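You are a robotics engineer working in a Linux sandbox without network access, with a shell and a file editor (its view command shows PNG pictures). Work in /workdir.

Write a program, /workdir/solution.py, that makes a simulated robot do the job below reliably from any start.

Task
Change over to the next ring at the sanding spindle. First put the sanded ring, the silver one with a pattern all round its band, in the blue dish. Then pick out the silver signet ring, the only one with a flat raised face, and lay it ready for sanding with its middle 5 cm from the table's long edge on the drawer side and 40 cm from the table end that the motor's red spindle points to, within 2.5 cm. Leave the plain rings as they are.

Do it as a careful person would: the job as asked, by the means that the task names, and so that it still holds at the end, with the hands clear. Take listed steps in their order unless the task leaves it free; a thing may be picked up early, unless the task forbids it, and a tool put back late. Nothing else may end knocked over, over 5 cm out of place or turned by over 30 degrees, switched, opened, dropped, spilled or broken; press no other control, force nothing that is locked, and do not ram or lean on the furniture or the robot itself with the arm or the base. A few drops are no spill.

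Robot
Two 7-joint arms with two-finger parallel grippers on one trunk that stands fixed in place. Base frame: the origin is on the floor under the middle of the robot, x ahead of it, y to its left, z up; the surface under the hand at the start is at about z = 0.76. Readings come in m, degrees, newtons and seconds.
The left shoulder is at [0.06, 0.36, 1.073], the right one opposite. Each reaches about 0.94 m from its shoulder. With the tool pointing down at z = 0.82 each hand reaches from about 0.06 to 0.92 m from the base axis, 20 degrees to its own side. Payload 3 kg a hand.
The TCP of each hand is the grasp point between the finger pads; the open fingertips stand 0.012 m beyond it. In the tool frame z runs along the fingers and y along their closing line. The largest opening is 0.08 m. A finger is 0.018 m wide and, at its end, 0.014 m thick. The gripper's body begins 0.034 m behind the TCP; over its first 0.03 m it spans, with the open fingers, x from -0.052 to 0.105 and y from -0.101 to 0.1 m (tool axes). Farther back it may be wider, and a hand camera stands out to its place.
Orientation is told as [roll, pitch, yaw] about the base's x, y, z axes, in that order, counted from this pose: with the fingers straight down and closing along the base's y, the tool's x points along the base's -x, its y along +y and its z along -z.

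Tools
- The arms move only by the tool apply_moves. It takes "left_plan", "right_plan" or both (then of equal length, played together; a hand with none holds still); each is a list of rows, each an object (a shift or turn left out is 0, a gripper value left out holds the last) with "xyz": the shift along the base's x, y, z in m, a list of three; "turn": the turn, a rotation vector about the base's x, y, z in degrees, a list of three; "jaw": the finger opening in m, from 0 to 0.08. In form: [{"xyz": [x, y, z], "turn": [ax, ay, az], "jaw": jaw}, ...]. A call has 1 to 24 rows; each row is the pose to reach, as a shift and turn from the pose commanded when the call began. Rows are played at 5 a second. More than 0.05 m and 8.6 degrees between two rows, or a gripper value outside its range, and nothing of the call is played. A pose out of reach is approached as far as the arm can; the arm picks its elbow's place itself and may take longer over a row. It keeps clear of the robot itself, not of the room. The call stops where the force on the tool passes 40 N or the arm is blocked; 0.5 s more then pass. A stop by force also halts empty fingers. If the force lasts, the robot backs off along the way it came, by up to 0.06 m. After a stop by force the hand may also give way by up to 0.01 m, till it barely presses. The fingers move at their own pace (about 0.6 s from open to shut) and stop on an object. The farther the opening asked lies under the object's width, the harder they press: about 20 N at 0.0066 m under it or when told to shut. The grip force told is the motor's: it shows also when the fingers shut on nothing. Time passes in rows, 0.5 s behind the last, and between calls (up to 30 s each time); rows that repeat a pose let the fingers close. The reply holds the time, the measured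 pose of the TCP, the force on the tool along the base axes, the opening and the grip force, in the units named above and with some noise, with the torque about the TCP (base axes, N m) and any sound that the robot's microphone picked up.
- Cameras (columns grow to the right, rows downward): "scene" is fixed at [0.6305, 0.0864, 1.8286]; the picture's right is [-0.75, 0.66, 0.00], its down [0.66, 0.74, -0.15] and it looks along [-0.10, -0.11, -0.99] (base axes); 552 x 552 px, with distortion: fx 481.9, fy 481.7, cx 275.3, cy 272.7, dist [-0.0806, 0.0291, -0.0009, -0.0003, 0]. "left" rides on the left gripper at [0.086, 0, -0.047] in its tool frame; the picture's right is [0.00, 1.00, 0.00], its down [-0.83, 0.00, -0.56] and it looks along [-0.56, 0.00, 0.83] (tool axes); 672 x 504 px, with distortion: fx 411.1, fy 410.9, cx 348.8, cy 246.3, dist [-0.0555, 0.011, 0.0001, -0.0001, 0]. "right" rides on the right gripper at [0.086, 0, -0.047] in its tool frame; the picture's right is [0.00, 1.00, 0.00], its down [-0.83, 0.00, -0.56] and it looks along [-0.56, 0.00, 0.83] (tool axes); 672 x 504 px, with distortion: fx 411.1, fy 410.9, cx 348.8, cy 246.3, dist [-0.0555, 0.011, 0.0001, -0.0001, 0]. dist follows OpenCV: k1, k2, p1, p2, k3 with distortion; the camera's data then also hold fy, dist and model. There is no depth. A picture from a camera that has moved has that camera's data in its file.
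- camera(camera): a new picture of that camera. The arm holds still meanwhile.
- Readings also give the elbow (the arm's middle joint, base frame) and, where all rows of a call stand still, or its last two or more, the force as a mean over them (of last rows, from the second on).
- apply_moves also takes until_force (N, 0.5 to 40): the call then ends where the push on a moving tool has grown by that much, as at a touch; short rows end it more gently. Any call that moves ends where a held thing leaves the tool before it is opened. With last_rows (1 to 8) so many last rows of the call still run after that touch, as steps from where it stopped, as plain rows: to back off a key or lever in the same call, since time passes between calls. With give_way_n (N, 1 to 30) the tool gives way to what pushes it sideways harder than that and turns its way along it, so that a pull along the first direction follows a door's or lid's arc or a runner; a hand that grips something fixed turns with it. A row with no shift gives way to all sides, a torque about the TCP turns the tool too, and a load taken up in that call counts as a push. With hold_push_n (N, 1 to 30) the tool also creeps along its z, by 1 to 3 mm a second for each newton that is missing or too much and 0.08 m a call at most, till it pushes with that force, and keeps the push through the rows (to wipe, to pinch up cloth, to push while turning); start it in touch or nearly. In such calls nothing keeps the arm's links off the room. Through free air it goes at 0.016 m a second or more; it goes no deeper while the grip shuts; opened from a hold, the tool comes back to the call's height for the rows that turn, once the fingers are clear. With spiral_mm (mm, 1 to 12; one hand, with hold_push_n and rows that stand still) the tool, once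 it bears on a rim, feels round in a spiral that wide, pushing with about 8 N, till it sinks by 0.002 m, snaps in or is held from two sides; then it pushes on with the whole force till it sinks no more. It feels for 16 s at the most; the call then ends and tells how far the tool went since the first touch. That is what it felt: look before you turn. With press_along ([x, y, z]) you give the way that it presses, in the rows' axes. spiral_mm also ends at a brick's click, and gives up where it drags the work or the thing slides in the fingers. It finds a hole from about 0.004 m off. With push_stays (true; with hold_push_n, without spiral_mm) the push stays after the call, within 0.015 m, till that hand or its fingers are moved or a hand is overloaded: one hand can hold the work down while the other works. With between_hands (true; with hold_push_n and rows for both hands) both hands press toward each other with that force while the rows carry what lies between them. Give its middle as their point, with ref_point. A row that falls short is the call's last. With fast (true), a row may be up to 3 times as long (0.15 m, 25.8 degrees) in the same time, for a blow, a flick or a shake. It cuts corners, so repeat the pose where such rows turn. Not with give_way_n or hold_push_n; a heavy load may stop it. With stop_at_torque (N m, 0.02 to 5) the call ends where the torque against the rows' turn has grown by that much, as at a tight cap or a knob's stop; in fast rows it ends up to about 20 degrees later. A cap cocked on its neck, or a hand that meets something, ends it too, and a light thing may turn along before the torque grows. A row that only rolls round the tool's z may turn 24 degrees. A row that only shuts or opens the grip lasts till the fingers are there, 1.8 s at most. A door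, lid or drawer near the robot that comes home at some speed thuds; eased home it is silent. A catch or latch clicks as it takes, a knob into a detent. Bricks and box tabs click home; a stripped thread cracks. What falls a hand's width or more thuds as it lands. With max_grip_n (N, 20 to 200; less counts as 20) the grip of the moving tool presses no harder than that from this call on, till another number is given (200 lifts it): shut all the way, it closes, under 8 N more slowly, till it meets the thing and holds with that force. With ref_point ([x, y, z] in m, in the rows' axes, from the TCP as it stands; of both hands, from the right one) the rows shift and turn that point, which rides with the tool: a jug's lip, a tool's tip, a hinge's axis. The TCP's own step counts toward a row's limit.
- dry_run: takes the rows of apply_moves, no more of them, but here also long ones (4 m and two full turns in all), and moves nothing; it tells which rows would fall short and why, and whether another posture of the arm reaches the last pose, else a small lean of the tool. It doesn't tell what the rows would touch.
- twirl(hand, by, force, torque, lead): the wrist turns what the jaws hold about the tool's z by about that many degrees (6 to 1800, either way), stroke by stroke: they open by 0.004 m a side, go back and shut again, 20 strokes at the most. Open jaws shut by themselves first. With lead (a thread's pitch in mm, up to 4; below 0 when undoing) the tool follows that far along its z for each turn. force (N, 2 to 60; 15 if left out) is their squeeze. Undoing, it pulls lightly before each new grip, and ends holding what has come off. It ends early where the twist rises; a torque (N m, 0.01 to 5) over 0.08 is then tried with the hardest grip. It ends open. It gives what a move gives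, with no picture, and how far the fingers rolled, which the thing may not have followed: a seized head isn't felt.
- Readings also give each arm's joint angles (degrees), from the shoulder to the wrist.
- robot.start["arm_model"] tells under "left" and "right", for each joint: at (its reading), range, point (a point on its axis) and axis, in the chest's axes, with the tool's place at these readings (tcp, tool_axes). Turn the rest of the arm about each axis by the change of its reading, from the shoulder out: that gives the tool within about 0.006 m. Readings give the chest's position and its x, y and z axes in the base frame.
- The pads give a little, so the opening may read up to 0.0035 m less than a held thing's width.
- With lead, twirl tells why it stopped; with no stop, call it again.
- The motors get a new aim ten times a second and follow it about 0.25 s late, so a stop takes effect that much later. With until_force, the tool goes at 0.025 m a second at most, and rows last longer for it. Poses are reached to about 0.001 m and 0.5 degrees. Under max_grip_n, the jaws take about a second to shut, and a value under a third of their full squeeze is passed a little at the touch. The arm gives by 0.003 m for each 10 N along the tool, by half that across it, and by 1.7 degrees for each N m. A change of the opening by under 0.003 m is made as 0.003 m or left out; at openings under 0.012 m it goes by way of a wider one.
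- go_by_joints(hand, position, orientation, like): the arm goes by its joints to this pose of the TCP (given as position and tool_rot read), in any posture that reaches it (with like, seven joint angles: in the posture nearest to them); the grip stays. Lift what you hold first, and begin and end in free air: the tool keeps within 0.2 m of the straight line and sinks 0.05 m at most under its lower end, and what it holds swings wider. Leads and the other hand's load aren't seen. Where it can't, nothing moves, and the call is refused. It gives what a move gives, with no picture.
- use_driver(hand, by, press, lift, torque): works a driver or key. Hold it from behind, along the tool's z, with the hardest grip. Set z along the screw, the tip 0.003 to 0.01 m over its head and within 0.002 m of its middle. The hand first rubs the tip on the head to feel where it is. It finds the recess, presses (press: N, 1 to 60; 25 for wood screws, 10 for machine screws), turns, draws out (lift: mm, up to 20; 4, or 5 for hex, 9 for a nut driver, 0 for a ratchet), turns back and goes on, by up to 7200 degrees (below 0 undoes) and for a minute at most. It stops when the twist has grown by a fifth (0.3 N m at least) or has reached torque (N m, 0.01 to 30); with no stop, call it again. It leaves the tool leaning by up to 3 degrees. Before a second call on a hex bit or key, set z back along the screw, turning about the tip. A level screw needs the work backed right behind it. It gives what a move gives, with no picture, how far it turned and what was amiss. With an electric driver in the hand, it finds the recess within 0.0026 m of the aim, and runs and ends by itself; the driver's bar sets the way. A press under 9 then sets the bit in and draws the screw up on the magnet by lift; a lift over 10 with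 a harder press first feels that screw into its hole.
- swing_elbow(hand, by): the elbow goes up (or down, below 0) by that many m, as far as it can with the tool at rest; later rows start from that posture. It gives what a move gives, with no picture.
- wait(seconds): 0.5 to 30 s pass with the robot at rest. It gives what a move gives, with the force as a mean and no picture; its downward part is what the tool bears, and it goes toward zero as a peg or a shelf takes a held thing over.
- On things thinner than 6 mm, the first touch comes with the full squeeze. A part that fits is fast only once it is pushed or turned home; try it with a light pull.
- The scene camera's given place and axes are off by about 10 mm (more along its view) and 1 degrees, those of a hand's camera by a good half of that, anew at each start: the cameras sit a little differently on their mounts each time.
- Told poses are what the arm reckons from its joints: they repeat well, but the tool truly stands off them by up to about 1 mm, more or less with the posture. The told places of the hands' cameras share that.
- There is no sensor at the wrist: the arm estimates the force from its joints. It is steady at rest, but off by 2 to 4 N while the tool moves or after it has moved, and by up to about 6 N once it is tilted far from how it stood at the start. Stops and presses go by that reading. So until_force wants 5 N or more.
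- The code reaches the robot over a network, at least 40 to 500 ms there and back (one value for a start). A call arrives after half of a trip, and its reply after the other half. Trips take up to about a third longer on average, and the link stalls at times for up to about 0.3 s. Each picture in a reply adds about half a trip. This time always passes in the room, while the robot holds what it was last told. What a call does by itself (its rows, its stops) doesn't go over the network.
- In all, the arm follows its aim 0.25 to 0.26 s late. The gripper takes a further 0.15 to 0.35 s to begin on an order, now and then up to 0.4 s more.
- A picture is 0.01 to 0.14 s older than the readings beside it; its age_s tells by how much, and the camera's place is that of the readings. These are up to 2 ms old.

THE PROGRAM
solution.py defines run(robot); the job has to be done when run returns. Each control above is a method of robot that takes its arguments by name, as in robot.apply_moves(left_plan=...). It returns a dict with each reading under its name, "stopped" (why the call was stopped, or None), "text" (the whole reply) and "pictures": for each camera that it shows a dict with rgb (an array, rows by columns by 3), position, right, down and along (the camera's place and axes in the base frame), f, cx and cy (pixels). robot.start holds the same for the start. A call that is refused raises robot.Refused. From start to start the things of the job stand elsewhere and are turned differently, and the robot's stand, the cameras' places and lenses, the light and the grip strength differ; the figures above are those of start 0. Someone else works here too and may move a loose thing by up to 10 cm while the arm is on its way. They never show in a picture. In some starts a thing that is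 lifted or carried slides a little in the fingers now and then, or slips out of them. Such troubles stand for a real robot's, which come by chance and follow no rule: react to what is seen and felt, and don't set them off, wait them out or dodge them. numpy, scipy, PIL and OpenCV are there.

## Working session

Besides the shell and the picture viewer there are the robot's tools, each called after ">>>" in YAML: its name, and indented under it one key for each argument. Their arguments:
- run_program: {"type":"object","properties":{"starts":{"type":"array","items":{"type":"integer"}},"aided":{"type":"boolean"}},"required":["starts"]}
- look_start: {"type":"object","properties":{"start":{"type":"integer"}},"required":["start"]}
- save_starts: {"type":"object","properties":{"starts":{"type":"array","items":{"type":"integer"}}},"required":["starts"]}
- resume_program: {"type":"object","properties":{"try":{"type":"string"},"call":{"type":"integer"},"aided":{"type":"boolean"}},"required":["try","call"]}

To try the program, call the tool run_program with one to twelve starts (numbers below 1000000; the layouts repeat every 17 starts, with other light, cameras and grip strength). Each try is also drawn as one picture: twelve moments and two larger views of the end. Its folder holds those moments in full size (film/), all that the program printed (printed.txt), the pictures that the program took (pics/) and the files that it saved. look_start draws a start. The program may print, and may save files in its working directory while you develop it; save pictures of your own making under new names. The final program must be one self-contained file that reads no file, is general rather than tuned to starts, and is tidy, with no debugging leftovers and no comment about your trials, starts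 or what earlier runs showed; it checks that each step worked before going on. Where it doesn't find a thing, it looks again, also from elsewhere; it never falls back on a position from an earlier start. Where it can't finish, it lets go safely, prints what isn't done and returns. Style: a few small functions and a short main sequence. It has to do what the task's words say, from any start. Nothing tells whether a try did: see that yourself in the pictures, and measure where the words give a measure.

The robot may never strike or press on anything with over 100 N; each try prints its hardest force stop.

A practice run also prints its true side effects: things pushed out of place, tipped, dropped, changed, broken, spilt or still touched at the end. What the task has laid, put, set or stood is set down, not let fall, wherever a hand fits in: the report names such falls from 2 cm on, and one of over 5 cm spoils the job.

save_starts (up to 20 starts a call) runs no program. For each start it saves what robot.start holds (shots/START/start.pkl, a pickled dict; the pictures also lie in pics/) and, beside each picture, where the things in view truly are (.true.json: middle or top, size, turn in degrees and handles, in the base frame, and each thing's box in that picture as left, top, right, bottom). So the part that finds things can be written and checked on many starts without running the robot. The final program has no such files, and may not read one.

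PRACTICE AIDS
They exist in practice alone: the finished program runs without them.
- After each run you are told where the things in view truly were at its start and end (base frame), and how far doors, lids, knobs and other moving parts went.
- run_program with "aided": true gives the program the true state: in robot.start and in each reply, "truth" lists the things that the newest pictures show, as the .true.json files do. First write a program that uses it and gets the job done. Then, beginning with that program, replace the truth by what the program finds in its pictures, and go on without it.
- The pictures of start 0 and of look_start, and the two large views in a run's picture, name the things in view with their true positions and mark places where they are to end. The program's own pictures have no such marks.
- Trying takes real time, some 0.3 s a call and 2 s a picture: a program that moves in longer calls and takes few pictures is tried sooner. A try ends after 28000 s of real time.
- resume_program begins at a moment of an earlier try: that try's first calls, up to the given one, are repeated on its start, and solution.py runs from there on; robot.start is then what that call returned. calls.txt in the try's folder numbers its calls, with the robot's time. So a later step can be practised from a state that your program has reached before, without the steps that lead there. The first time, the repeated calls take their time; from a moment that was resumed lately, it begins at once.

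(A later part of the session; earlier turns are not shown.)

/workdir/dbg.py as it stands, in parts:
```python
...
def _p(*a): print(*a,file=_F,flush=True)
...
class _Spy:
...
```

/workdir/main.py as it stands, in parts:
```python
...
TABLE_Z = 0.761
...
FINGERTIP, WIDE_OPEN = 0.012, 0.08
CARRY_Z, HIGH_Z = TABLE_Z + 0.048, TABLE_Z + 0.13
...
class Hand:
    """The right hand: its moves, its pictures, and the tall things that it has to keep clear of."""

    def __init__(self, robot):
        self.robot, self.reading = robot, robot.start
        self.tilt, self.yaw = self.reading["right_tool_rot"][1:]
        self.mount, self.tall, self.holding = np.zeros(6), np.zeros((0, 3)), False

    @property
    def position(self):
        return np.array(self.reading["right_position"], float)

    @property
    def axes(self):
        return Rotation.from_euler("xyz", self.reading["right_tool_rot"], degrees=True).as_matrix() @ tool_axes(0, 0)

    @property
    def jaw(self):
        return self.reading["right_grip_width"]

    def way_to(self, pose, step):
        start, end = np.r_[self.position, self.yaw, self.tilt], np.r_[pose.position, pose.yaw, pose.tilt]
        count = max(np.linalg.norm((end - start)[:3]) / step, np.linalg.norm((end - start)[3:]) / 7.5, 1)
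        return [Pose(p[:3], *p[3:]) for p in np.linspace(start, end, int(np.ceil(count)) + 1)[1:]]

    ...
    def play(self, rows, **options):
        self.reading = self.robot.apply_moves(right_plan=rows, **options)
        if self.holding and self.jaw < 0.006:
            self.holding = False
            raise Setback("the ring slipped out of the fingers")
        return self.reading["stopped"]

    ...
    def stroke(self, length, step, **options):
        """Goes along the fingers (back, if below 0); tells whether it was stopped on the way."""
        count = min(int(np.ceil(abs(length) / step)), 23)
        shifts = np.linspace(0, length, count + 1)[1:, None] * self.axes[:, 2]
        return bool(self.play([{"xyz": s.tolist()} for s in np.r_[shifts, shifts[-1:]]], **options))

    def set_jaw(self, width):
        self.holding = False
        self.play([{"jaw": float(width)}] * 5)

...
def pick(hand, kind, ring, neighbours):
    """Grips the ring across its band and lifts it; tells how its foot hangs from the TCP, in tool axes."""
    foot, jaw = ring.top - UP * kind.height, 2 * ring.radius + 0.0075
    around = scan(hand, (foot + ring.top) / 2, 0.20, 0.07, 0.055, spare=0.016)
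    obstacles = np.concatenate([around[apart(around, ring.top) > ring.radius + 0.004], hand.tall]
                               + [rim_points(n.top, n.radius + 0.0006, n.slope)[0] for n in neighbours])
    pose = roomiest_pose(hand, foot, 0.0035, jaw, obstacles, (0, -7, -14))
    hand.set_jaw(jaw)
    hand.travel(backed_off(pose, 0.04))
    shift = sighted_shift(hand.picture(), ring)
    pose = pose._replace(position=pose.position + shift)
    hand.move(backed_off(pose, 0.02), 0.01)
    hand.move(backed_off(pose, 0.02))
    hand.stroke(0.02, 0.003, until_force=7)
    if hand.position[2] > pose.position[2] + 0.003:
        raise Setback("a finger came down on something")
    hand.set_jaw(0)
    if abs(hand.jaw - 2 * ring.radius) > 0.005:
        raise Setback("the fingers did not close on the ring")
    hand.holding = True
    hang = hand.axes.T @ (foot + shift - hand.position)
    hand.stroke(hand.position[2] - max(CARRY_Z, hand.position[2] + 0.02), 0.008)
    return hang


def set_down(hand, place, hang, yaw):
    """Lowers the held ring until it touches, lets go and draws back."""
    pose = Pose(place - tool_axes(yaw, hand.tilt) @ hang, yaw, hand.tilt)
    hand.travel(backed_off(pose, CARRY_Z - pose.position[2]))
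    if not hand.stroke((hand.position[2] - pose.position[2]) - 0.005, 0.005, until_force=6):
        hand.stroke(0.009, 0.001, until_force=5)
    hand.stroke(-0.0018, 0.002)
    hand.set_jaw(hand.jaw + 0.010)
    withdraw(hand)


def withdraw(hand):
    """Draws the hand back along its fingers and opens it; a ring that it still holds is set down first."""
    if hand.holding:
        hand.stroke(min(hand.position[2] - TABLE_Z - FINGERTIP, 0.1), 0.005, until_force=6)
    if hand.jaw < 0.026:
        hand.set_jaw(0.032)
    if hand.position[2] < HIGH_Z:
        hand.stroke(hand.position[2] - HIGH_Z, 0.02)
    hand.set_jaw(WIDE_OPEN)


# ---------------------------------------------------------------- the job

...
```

View /workdir/viz/e.png

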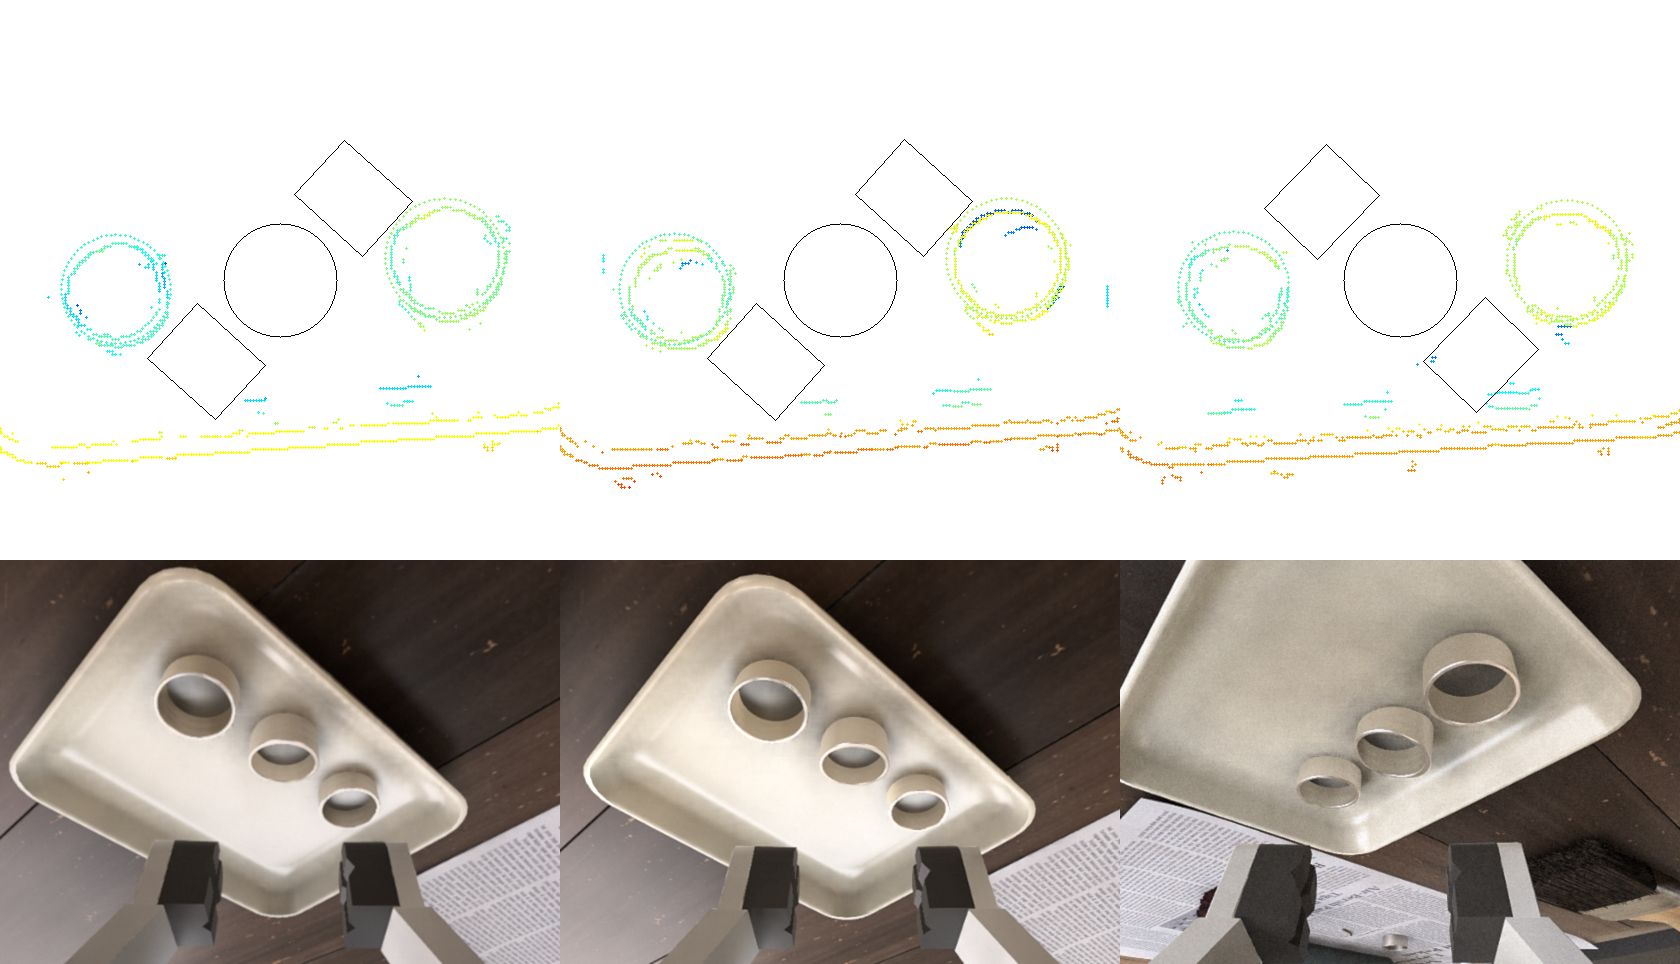

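```bash
cd /workdir && for d in runs/00[789]*; do echo -n "$(grep -c 'TRUTH.*patterned' $d/log.txt)$(grep -c 'TRUTH.*signet' $d/log.txt)$(grep -c 'TRUTH.*dish' $d/log.txt) "; done; echo; python3 - <<'E'
s=open('main.py').read()
def rep(a,b):
    global s
    assert s.count(a)==1,(s.count(a),a)
    s=s.replace(a,b)
rep("self.mount, self.tall, self.holding = np.zeros(6), np.zeros((0, 3)), False","self.mount, self.tall = np.zeros(6), np.zeros((0, 3))")
rep('''    def way_to(self''','''    @property
    def holding(self):
        return self.reading["right_grasp_force"] > 8 and self.jaw > 0.005

    def way_to(self''')
rep('''        self.reading = self.robot.apply_moves(right_plan=rows, **options)
        if self.holding and self.jaw < 0.006:
            self.holding = False
            raise''','''        carrying = self.holding and "jaw" not in rows[0]
        self.reading = self.robot.apply_moves(right_plan=rows, **options)
        if carrying and not self.holding:
            raise''')
rep('''        self.holding = False
        self.play([{"jaw"''','''        self.play([{"jaw"''')
rep('''    hand.holding = True
''','')
rep("n.radius + 0.0006, n.slope)","n.radius + 0.002, n.slope)")
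rep("2 * ring.radius + 0.0075","2 * ring.radius + 0.007")
rep('''    """Lowers the held ring until it touches, lets go and draws back."""''','''    """Lowers the held ring onto its place, lets go and draws back. It does not press, as paper slides under a press."""''')
rep('''    if not hand.stroke((hand.position[2] - pose.position[2]) - 0.005, 0.005, until_force=6):
        hand.stroke(0.009, 0.001, until_force=5)
    hand.stroke(-0.0018, 0.002)
    hand.set_jaw(hand.jaw + 0.010)
    withdraw(hand)
''','''    release(hand, (pose.position - hand.position) @ hand.axes[:, 2] - 0.0007)
    withdraw(hand)
''')
a=s.index('def withdraw'); b=s.index('# ---------------------------------------------------------------- the job')
s=s[:a]+'''def release(hand, depth):
    """Lowers the held ring by that depth, or until it touches, and lets go."""
    if hand.stroke(depth, 0.003, until_force=5):
        hand.stroke(-0.0018, 0.002)
    hand.set_jaw(hand.jaw + 0.010)


def withdraw(hand):
    """Draws the hand back along its fingers and opens it; a ring that it still holds is set down first."""
    hand.reading = hand.robot.wait(seconds=0.5)
    if hand.holding:
        release(hand, hand.position[2] - TABLE_Z - FINGERTIP)
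    if hand.position[2] < HIGH_Z:
        hand.stroke(hand.position[2] - HIGH_Z, 0.02)
    hand.set_jaw(WIDE_OPEN)


'''+s[b:]
open('main.py','w').write(s)
E
cat > fault.py <<'E'


# ======== fault injection (development only) ========
import random as _rnd
_base=run
def run(robot):
    seed=int(abs(robot.start['right_position'][0]*1e4+robot.start['left_position'][1]*1e6+robot.start['pictures']['left']['rgb'].sum()))
    R=_rnd.Random(seed); state={'drops':[R.uniform(.05,.95),None,R.uniform(.05,.95)],'n':0}
    am=_Spy.apply_moves
    def apply_moves(s,**k):
        plan=k.get('right_plan')
        held=getattr(s,'held',False)
        if plan and held and len(plan)>=9 and 'turn' in plan[0] and not getattr(s,'counted',False):
            s.counted=True; n=state['n']; state['n']+=1
            if n<3 and state['drops'][n]:
                cut=max(1,int(state['drops'][n]*(len(plan)-3)))
                rows=[dict(r) for r in plan[:cut+3]]; rows[cut]['jaw']=0.027
                am(s,right_plan=rows); _p('*** FAULT drop',n); s.held=False
                r=am(s,right_plan=[{'jaw':0.0}]*3); r['stopped']='left the tool'; return r
        r=am(s,**k); s.held=r['right_grasp_force']>8 and r['right_grip_width']>0.005
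        if not s.held: s.counted=False
        return r
    _Spy.apply_moves=apply_moves
    _base(robot)
E
cat main.py dbg.py fault.py > solution.py
```

```text
322 322 322 322 322 322 322 322 322 322 322 322 912 322 912 322 322 912 
```

>>> run_program:
  starts: [301,302,303,304,305,306]
  aided: true

```text
start 301: the program ran to its end; ended at 181 s after 122 calls; force stops 0; side effects: none; picture: runs/011_start301/film.png
truly, at the start (base frame, m): large patterned polished silver ring middle [0.52, 0.2, 0.767], turned -90.0 degrees; dish for sanded rings middle [0.813, -0.182, 0.769], turned 74.0 degrees; mid-size cast silver signet ring middle [0.747, -0.001, 0.769], turned -140.0 degrees; newspaper before the tray top [0.44, 0.2, 0.762], turned -90.0 degrees; sanding spindle middle [0.511, 0.368, 0.845], turned to 0.0 degrees (shut 0.0, open 360.0); kitchen scale middle [0.54, -0.16, 0.769], turned -94.0 degrees; kitchen scale tare button middle [0.45, -0.209, 0.779], slid to -0.0 (shut 0.0, open 0.002); paint brush middle [0.515, 0.005, 0.768], turned 6.0 degrees; brown wire scrap middle [0.495, 0.307, 0.765], turned -90.0 degrees; small narrow plain cast silver ring middle [0.452, 0.292, 0.764], turned -90.0 degrees; dust tray middle [0.579, 0.329, 0.783], turned -87.0 degrees; wire scrap middle [0.5, 0.349, 0.765], turned -90.0 degrees; mid-size wide plain polished silver ring middle [0.505, 0.157, 0.772], turned -168.0 degrees; small narrow plain cast silver ring middle [0.553, 0.196, 0.765], turned -90.0 degrees; upper newspaper sheet middle [0.59, 0.268, 0.761], its own corners [[0.393, 0.436, 0.761], [0.402, 0.091, 0.765], [0.787, 0.1, 0.764], [0.778, 0.445, 0.766]], 100% lying open; lower newspaper sheet middle [0.592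, 0.29, 0.76], its own corners [[0.395, 0.441, 0.76], [0.419, 0.112, 0.76], [0.788, 0.139, 0.761], [0.764, 0.469, 0.761]], 100% lying open
truly, at the end (base frame, m): large patterned polished silver ring middle [0.815, -0.182, 0.771], turned 98.0 degrees; dish for sanded rings middle [0.813, -0.182, 0.769], turned 74.0 degrees; mid-size cast silver signet ring middle [0.449, 0.14, 0.765], turned 120.0 degrees; newspaper before the tray top [0.44, 0.2, 0.762], turned -90.0 degrees; mid-size wide plain polished silver ring middle [0.505, 0.159, 0.772], turned -167.0 degrees; mid-size wide plain polished silver ring middle [0.506, 0.146, 0.766], turned 147.0 degrees; mid-size wide plain cast silver ring middle [0.532, 0.137, 0.765], turned -90.0 degrees; paint brush middle [0.515, 0.005, 0.768], turned 6.0 degrees; small narrow plain cast silver ring middle [0.553, 0.196, 0.765], turned -90.0 degrees; small narrow plain cast silver ring middle [0.452, 0.292, 0.764], turned -90.0 degrees; brown wire scrap middle [0.593, 0.209, 0.762], turned -90.0 degrees; brown wire scrap middle [0.495, 0.307, 0.765], turned -90.0 degrees; upper newspaper sheet middle [0.59, 0.268, 0.761], its own corners [[0.393, 0.435, 0.761], [0.402, 0.091, 0.765], [0.787, 0.1, 0.764], [0.778, 0.445, 0.766]], 100% lying open; sanding spindle middle [0.511, 0.368, 0.845], turned to 0.0 degrees (shut 0.0, open 360.0); lower newspaper sheet middle [0.592, 0.29, 0.76], its own corners [[0.395, 0.441, 0.76], [0.419, 0.112, 0.76], [0.788, 0.139, 0.761], [0.764, 0.469, 0.761]], 100% lying open; wire scrap middle [0.5, 0.349, 0.765], turned -90.0 degrees
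truly, parts that move: sanding spindle turns from 0 (shut) to 360 (open) degrees: 0 at the start, 0 to 0 on the way, 0 at the end; kitchen scale tare button slides from 0 (shut) to 2 (open) mm: -0 at the start, -0 to -0 on the way, -0 at the end
patterned ring: the ring slipped out of the fingers; looking again
Done.

start 302: the program ran to its end; ended at 236 s after 157 calls; force stops 0; side effects: none; picture: runs/011_start302/film.png
truly, at the start (base frame, m): large patterned polished silver ring middle [0.42, 0.2, 0.767], turned -90.0 degrees; dish for sanded rings middle [0.721, -0.165, 0.769], turned 16.0 degrees; mid-size cast silver signet ring middle [0.647, -0.001, 0.769], turned -140.0 degrees; newspaper before the tray top [0.34, 0.2, 0.762], turned -90.0 degrees; kitchen scale middle [0.44, -0.16, 0.769], turned -94.0 degrees; kitchen scale tare button middle [0.35, -0.209, 0.779], slid to -0.0 (shut 0.0, open 0.002); sanding spindle middle [0.411, 0.368, 0.845], turned to 0.0 degrees (shut 0.0, open 360.0); large wide plain cast silver ring middle [0.652, -0.033, 0.769], turned -73.0 degrees; paint brush middle [0.415, 0.005, 0.768], turned 6.0 degrees; dust tray middle [0.479, 0.329, 0.783], turned -87.0 degrees; casting dish middle [0.665, 0.0, 0.769], turned -86.0 degrees; lower newspaper sheet middle [0.492, 0.29, 0.76], its own corners [[0.295, 0.441, 0.76], [0.32, 0.112, 0.76], [0.688, 0.139, 0.761], [0.664, 0.468, 0.761]], 100% lying open; wire scrap middle [0.455, 0.378, 0.765], turned -90.0 degrees; small narrow plain cast silver ring middle [0.646, 0.032, 0.768], turned 153.0 degrees; upper newspaper sheet middle [0.49, 0.268, 0.761], its own corners [[0.293, 0.435, 0.761], [0.302, 0.091, 0.765], [0.687, 0.1, 0.764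], [0.678, 0.445, 0.766]], 100% lying open; red polishing mop middle [0.585, 0.194, 0.769], turned -90.0 degrees
truly, at the end (base frame, m): large patterned polished silver ring middle [0.724, -0.164, 0.771], turned -112.0 degrees; dish for sanded rings middle [0.721, -0.165, 0.769], turned 16.0 degrees; mid-size cast silver signet ring middle [0.349, 0.139, 0.765], turned 18.0 degrees; newspaper before the tray top [0.34, 0.2, 0.762], turned -90.0 degrees; mid-size wide plain polished silver ring middle [0.405, 0.158, 0.772], turned -167.0 degrees; mid-size wide plain polished silver ring middle [0.407, 0.145, 0.766], turned 147.0 degrees; mid-size wide plain cast silver ring middle [0.432, 0.137, 0.765], turned -90.0 degrees; small narrow plain cast silver ring middle [0.453, 0.196, 0.765], turned -90.0 degrees; paint brush middle [0.415, 0.005, 0.768], turned 6.0 degrees; small narrow plain cast silver ring middle [0.352, 0.292, 0.764], turned -90.0 degrees; brown wire scrap middle [0.493, 0.209, 0.762], turned -90.0 degrees; upper newspaper sheet middle [0.49, 0.268, 0.761], its own corners [[0.293, 0.435, 0.761], [0.302, 0.091, 0.765], [0.687, 0.1, 0.764], [0.678, 0.445, 0.766]], 100% lying open; sanding spindle middle [0.411, 0.368, 0.845], turned to 0.0 degrees (shut 0.0, open 360.0); lower newspaper sheet middle [0.492, 0.29, 0.76], its own corners [[0.295, 0.441, 0.76], [0.32, 0.112, 0.76], [0.688, 0.139, 0.761], [0.664, 0.468, 0.761]], 100% lying open; wire scrap middle [0.4, 0.349, 0.765], turned -90.0 degrees; dust tray middle [0.479, 0.329, 0.783], turned -87.0 degrees
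truly, parts that move: kitchen scale tare button slides from 0 (shut) to 2 (open) mm: -0 at the start, -0 to -0 on the way, -0 at the end; sanding spindle turns from 0 (shut) to 360 (open) degrees: 0 at the start, 0 to 0 on the way, 0 at the end
patterned ring: the ring slipped out of the fingers; looking again
signet ring: the ring slipped out of the fingers; looking again
Done.

start 303: the program ran to its end; ended at 198 s after 139 calls; force stops 0; side effects: none; picture: runs/011_start303/film.png
truly, at the start (base frame, m): large patterned polished silver ring middle [0.47, 0.2, 0.767], turned -90.0 degrees; dish for sanded rings middle [0.698, -0.197, 0.769], turned 165.0 degrees; mid-size cast silver signet ring middle [0.697, -0.001, 0.769], turned -140.0 degrees; newspaper before the tray top [0.39, 0.2, 0.762], turned -90.0 degrees; sanding spindle middle [0.461, 0.368, 0.845], turned to 0.0 degrees (shut 0.0, open 360.0); dust tray middle [0.529, 0.329, 0.783], turned -87.0 degrees; lower newspaper sheet middle [0.542, 0.29, 0.76], its own corners [[0.345, 0.441, 0.76], [0.37, 0.112, 0.76], [0.738, 0.139, 0.761], [0.714, 0.468, 0.761]], 100% lying open; upper newspaper sheet middle [0.54, 0.268, 0.761], its own corners [[0.343, 0.435, 0.761], [0.352, 0.091, 0.765], [0.737, 0.1, 0.764], [0.728, 0.445, 0.766]], 100% lying open; wire scrap middle [0.505, 0.378, 0.765], turned -90.0 degrees; brown wire scrap middle [0.445, 0.307, 0.765], turned -90.0 degrees; wire scrap middle [0.45, 0.349, 0.765], turned -90.0 degrees; brown wire scrap middle [0.543, 0.209, 0.762], turned -90.0 degrees; small narrow plain cast silver ring middle [0.503, 0.196, 0.765], turned -90.0 degrees; wire scrap middle [0.448, 0.385, 0.765], turned -90.0 degrees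; small narrow plain cast silver ring middle [0.402, 0.292, 0.764], turned -90.0 degrees; red polishing mop middle [0.635, 0.194, 0.769], turned -90.0 degrees
truly, at the end (base frame, m): large patterned polished silver ring middle [0.558, 0.057, 0.772], turned 4.0 degrees; dish for sanded rings middle [0.698, -0.197, 0.769], turned 165.0 degrees; mid-size cast silver signet ring middle [0.697, -0.001, 0.769], turned -140.0 degrees; newspaper before the tray top [0.39, 0.2, 0.762], turned -90.0 degrees; small narrow plain cast silver ring middle [0.402, 0.292, 0.764], turned -90.0 degrees; sanding spindle middle [0.461, 0.368, 0.845], turned to 0.0 degrees (shut 0.0, open 360.0); brown wire scrap middle [0.445, 0.307, 0.765], turned -90.0 degrees; wire scrap middle [0.45, 0.349, 0.765], turned -90.0 degrees; mid-size wide plain polished silver ring middle [0.455, 0.158, 0.772], turned -166.0 degrees; small narrow plain cast silver ring middle [0.503, 0.196, 0.765], turned -90.0 degrees; mid-size wide plain polished silver ring middle [0.457, 0.145, 0.766], turned 147.0 degrees; wire scrap middle [0.448, 0.385, 0.765], turned -90.0 degrees; dust tray middle [0.529, 0.329, 0.783], turned -87.0 degrees; upper newspaper sheet middle [0.54, 0.268, 0.761], its own corners [[0.343, 0.435, 0.761], [0.352, 0.091, 0.765], [0.737, 0.1, 0.764], [0.728, 0.445, 0.766]], 100% lying open; mid-size wide plain cast silver ring middle [0.482, 0.137, 0.765], turned -90.0 degrees; lower newspaper sheet middle [0.542, 0.29, 0.76], its own corners [[0.345, 0.441, 0.76], [0.37, 0.112, 0.76], [0.738, 0.139, 0.761], [0.714, 0.468, 0.761]], 100% lying open
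truly, parts that move: sanding spindle turns from 0 (shut) to 360 (open) degrees: 0 at the start, 0 to 0 on the way, 0 at the end; kitchen scale tare button slides from 0 (shut) to 2 (open) mm: -0 at the start, -0 to -0 on the way, -0 at the end
patterned ring: the ring slipped out of the fingers; looking again
Not done: put the patterned ring in the blue dish and lay the signet ring ready (the patterned ring was not found).

start 304: the program ran to its end; ended at 241 s after 157 calls; force stops 0; side effects: none; picture: runs/011_start304/film.png
truly, at the start (base frame, m): large patterned polished silver ring middle [0.524, 0.147, 0.767], turned -162.0 degrees; dish for sanded rings middle [0.677, -0.23, 0.769], turned 48.0 degrees; mid-size cast silver signet ring middle [0.647, -0.051, 0.769], turned -140.0 degrees; newspaper before the tray top [0.34, 0.15, 0.762], turned -90.0 degrees; kitchen scale middle [0.44, -0.21, 0.769], turned -94.0 degrees; sanding spindle middle [0.411, 0.318, 0.845], turned to 0.0 degrees (shut 0.0, open 360.0); large wide plain cast silver ring middle [0.652, -0.083, 0.769], turned -73.0 degrees; red polishing mop middle [0.585, 0.144, 0.769], turned -90.0 degrees; dust tray middle [0.479, 0.279, 0.783], turned -87.0 degrees; kitchen scale tare button middle [0.35, -0.259, 0.779], slid to -0.0 (shut 0.0, open 0.002); lower newspaper sheet middle [0.492, 0.24, 0.76], its own corners [[0.295, 0.391, 0.76], [0.32, 0.062, 0.76], [0.688, 0.089, 0.761], [0.664, 0.418, 0.761]], 100% lying open; casting dish middle [0.665, -0.05, 0.769], turned -86.0 degrees; upper newspaper sheet middle [0.49, 0.218, 0.761], its own corners [[0.293, 0.385, 0.761], [0.302, 0.041, 0.765], [0.687, 0.05, 0.764], [0.678, 0.395, 0.766]],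 100% lying open; small narrow plain cast silver ring middle [0.646, -0.018, 0.768], turned 153.0 degrees; paint brush middle [0.415, -0.045, 0.768], turned 6.0 degrees; wire scrap middle [0.455, 0.328, 0.765], turned -90.0 degrees
truly, at the end (base frame, m): large patterned polished silver ring middle [0.676, -0.23, 0.771], turned 60.0 degrees; dish for sanded rings middle [0.677, -0.23, 0.769], turned 48.0 degrees; mid-size cast silver signet ring middle [0.352, 0.09, 0.765], turned 101.0 degrees; newspaper before the tray top [0.34, 0.15, 0.762], turned -90.0 degrees; mid-size wide plain polished silver ring middle [0.405, 0.109, 0.772], turned -167.0 degrees; mid-size wide plain polished silver ring middle [0.406, 0.097, 0.766], turned 147.0 degrees; mid-size wide plain cast silver ring middle [0.432, 0.087, 0.765], turned -90.0 degrees; small narrow plain cast silver ring middle [0.453, 0.146, 0.765], turned -90.0 degrees; paint brush middle [0.415, -0.045, 0.768], turned 6.0 degrees; small narrow plain cast silver ring middle [0.352, 0.242, 0.764], turned -90.0 degrees; brown wire scrap middle [0.493, 0.159, 0.762], turned -90.0 degrees; upper newspaper sheet middle [0.49, 0.218, 0.761], its own corners [[0.293, 0.385, 0.761], [0.302, 0.041, 0.765], [0.687, 0.05, 0.764], [0.678, 0.395, 0.766]], 100% lying open; sanding spindle middle [0.411, 0.318, 0.845], turned to 0.0 degrees (shut 0.0, open 360.0); lower newspaper sheet middle [0.492, 0.24, 0.76], its own corners [[0.295, 0.391, 0.76], [0.32, 0.062, 0.76], [0.688, 0.089, 0.761], [0.664, 0.418, 0.761]], 100% lying open; wire scrap middle [0.4, 0.299, 0.765], turned -90.0 degrees; dust tray middle [0.479, 0.279, 0.783], turned -87.0 degrees
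truly, parts that move: sanding spindle turns from 0 (shut) to 360 (open) degrees: 0 at the start, 0 to 0 on the way, 0 at the end; kitchen scale tare button slides from 0 (shut) to 2 (open) mm: -0 at the start, -0 to -0 on the way, -0 at the end
patterned ring: the ring slipped out of the fingers; looking again
signet ring: the ring slipped out of the fingers; looking again
Done.

start 305: the program ran to its end; ended at 238 s after 158 calls; force stops 0; side effects: none; picture: runs/011_start305/film.png
truly, at the start (base frame, m): large patterned polished silver ring middle [0.47, 0.1, 0.767], turned -90.0 degrees; dish for sanded rings middle [0.735, -0.251, 0.769], turned -170.0 degrees; mid-size cast silver signet ring middle [0.697, -0.101, 0.769], turned -140.0 degrees; newspaper before the tray top [0.39, 0.1, 0.762], turned -90.0 degrees; sanding spindle middle [0.461, 0.268, 0.845], turned to 0.0 degrees (shut 0.0, open 360.0); kitchen scale middle [0.49, -0.26, 0.769], turned -94.0 degrees; red polishing mop middle [0.635, 0.094, 0.769], turned -90.0 degrees; brown wire scrap middle [0.543, 0.109, 0.762], turned -90.0 degrees; upper newspaper sheet middle [0.54, 0.168, 0.761], its own corners [[0.343, 0.335, 0.761], [0.352, -0.009, 0.765], [0.737, 0.0, 0.764], [0.728, 0.345, 0.766]], 100% lying open; dust tray middle [0.529, 0.229, 0.783], turned -87.0 degrees; lower newspaper sheet middle [0.542, 0.19, 0.76], its own corners [[0.345, 0.341, 0.76], [0.369, 0.012, 0.76], [0.738, 0.039, 0.761], [0.714, 0.368, 0.761]], 100% lying open; small narrow plain cast silver ring middle [0.503, 0.096, 0.765], turned -90.0 degrees; large wide plain cast silver ring middle [0.702, -0.133, 0.769], turned -73.0 degrees; mid-size wide plain polished silver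 ring middle [0.455, 0.057, 0.772], turned -168.0 degrees; kitchen scale tare button middle [0.4, -0.309, 0.779], slid to -0.0 (shut 0.0, open 0.002); mid-size wide plain cast silver ring middle [0.482, 0.037, 0.765], turned -90.0 degrees
truly, at the end (base frame, m): large patterned polished silver ring middle [0.737, -0.249, 0.771], turned -158.0 degrees; dish for sanded rings middle [0.735, -0.251, 0.769], turned -170.0 degrees; mid-size cast silver signet ring middle [0.4, 0.041, 0.765], turned -96.0 degrees; newspaper before the tray top [0.39, 0.1, 0.762], turned -90.0 degrees; mid-size wide plain polished silver ring middle [0.455, 0.058, 0.772], turned -167.0 degrees; mid-size wide plain polished silver ring middle [0.457, 0.045, 0.766], turned 147.0 degrees; mid-size wide plain cast silver ring middle [0.482, 0.037, 0.765], turned -90.0 degrees; small narrow plain cast silver ring middle [0.503, 0.096, 0.765], turned -90.0 degrees; paint brush middle [0.465, -0.095, 0.768], turned 6.0 degrees; small narrow plain cast silver ring middle [0.402, 0.192, 0.764], turned -90.0 degrees; brown wire scrap middle [0.543, 0.109, 0.762], turned -90.0 degrees; upper newspaper sheet middle [0.54, 0.168, 0.761], its own corners [[0.343, 0.335, 0.761], [0.352, -0.009, 0.765], [0.737, 0.0, 0.764], [0.728, 0.345, 0.766]], 100% lying open; sanding spindle middle [0.461, 0.268, 0.845], turned to 0.0 degrees (shut 0.0, open 360.0); lower newspaper sheet middle [0.542, 0.19, 0.76], its own corners [[0.345, 0.341, 0.76], [0.369, 0.012, 0.76], [0.738, 0.039, 0.761], [0.714, 0.368, 0.761]], 100% lying open; wire scrap middle [0.45, 0.248, 0.765], turned -90.0 degrees; dust tray middle [0.529, 0.229, 0.783], turned -87.0 degrees
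truly, parts that move: sanding spindle turns from 0 (shut) to 360 (open) degrees: 0 at the start, 0 to 0 on the way, 0 at the end; kitchen scale tare button slides from 0 (shut) to 2 (open) mm: -0 at the start, -0 to -0 on the way, -0 at the end
patterned ring: the ring slipped out of the fingers; looking again
signet ring: the ring slipped out of the fingers; looking again
Done.

start 306: the program ran to its end; ended at 230 s after 158 calls; force stops 0; side effects: none; picture: runs/011_start306/film.png
truly, at the start (base frame, m): large patterned polished silver ring middle [0.502, 0.209, 0.767], turned 131.0 degrees; dish for sanded rings middle [0.819, -0.163, 0.769], turned -35.0 degrees; mid-size cast silver signet ring middle [0.747, -0.001, 0.769], turned -140.0 degrees; newspaper before the tray top [0.44, 0.2, 0.762], turned -90.0 degrees; sanding spindle middle [0.511, 0.368, 0.845], turned to 0.0 degrees (shut 0.0, open 360.0); small narrow plain cast silver ring middle [0.553, 0.196, 0.765], turned -90.0 degrees; brown wire scrap middle [0.593, 0.209, 0.762], turned -90.0 degrees; upper newspaper sheet middle [0.59, 0.268, 0.761], its own corners [[0.393, 0.435, 0.761], [0.402, 0.091, 0.765], [0.787, 0.1, 0.764], [0.778, 0.445, 0.766]], 100% lying open; dust tray middle [0.579, 0.329, 0.783], turned -87.0 degrees; lower newspaper sheet middle [0.592, 0.29, 0.76], its own corners [[0.395, 0.441, 0.76], [0.419, 0.112, 0.76], [0.788, 0.139, 0.761], [0.764, 0.469, 0.761]], 100% lying open; kitchen scale middle [0.54, -0.16, 0.769], turned -94.0 degrees; mid-size wide plain polished silver ring middle [0.505, 0.159, 0.772], turned -166.0 degrees; brown wire scrap middle [0.495, 0.307, 0.765], turned -90.0 degrees; mid-size wide plain cast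 silver ring middle [0.532, 0.137, 0.765], turned -90.0 degrees; mid-size wide plain polished silver ring middle [0.506, 0.147, 0.766], turned 147.0 degrees; red polishing mop middle [0.685, 0.194, 0.769], turned -90.0 degrees
truly, at the end (base frame, m): large patterned polished silver ring middle [0.821, -0.164, 0.771], turned 76.0 degrees; dish for sanded rings middle [0.819, -0.163, 0.769], turned -35.0 degrees; mid-size cast silver signet ring middle [0.449, 0.138, 0.765], turned -149.0 degrees; newspaper before the tray top [0.44, 0.2, 0.762], turned -90.0 degrees; mid-size wide plain polished silver ring middle [0.505, 0.159, 0.772], turned -166.0 degrees; mid-size wide plain polished silver ring middle [0.506, 0.147, 0.766], turned 147.0 degrees; mid-size wide plain cast silver ring middle [0.532, 0.137, 0.765], turned -90.0 degrees; small narrow plain cast silver ring middle [0.553, 0.196, 0.765], turned -90.0 degrees; paint brush middle [0.515, 0.005, 0.768], turned 6.0 degrees; small narrow plain cast silver ring middle [0.452, 0.292, 0.764], turned -90.0 degrees; brown wire scrap middle [0.593, 0.209, 0.762], turned -90.0 degrees; brown wire scrap middle [0.495, 0.307, 0.765], turned -90.0 degrees; upper newspaper sheet middle [0.59, 0.268, 0.761], its own corners [[0.393, 0.435, 0.761], [0.402, 0.091, 0.766], [0.787, 0.1, 0.764], [0.778, 0.445, 0.766]], 100% lying open; sanding spindle middle [0.511, 0.368, 0.845], turned to 0.0 degrees (shut 0.0, open 360.0); lower newspaper sheet middle [0.592, 0.29, 0.76], its own corners [[0.395, 0.441, 0.76], [0.419, 0.112, 0.76], [0.788, 0.139, 0.761], [0.764, 0.468, 0.761]], 100% lying open; wire scrap middle [0.5, 0.349, 0.765], turned -90.0 degrees
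truly, parts that move: sanding spindle turns from 0 (shut) to 360 (open) degrees: 0 at the start, 0 to 0 on the way, 0 at the end; kitchen scale tare button slides from 0 (shut) to 2 (open) mm: -0 at the start, -0 to -0 on the way, -0 at the end
patterned ring: the ring slipped out of the fingers; looking again
signet ring: the ring slipped out of the fingers; looking again
Done.
```

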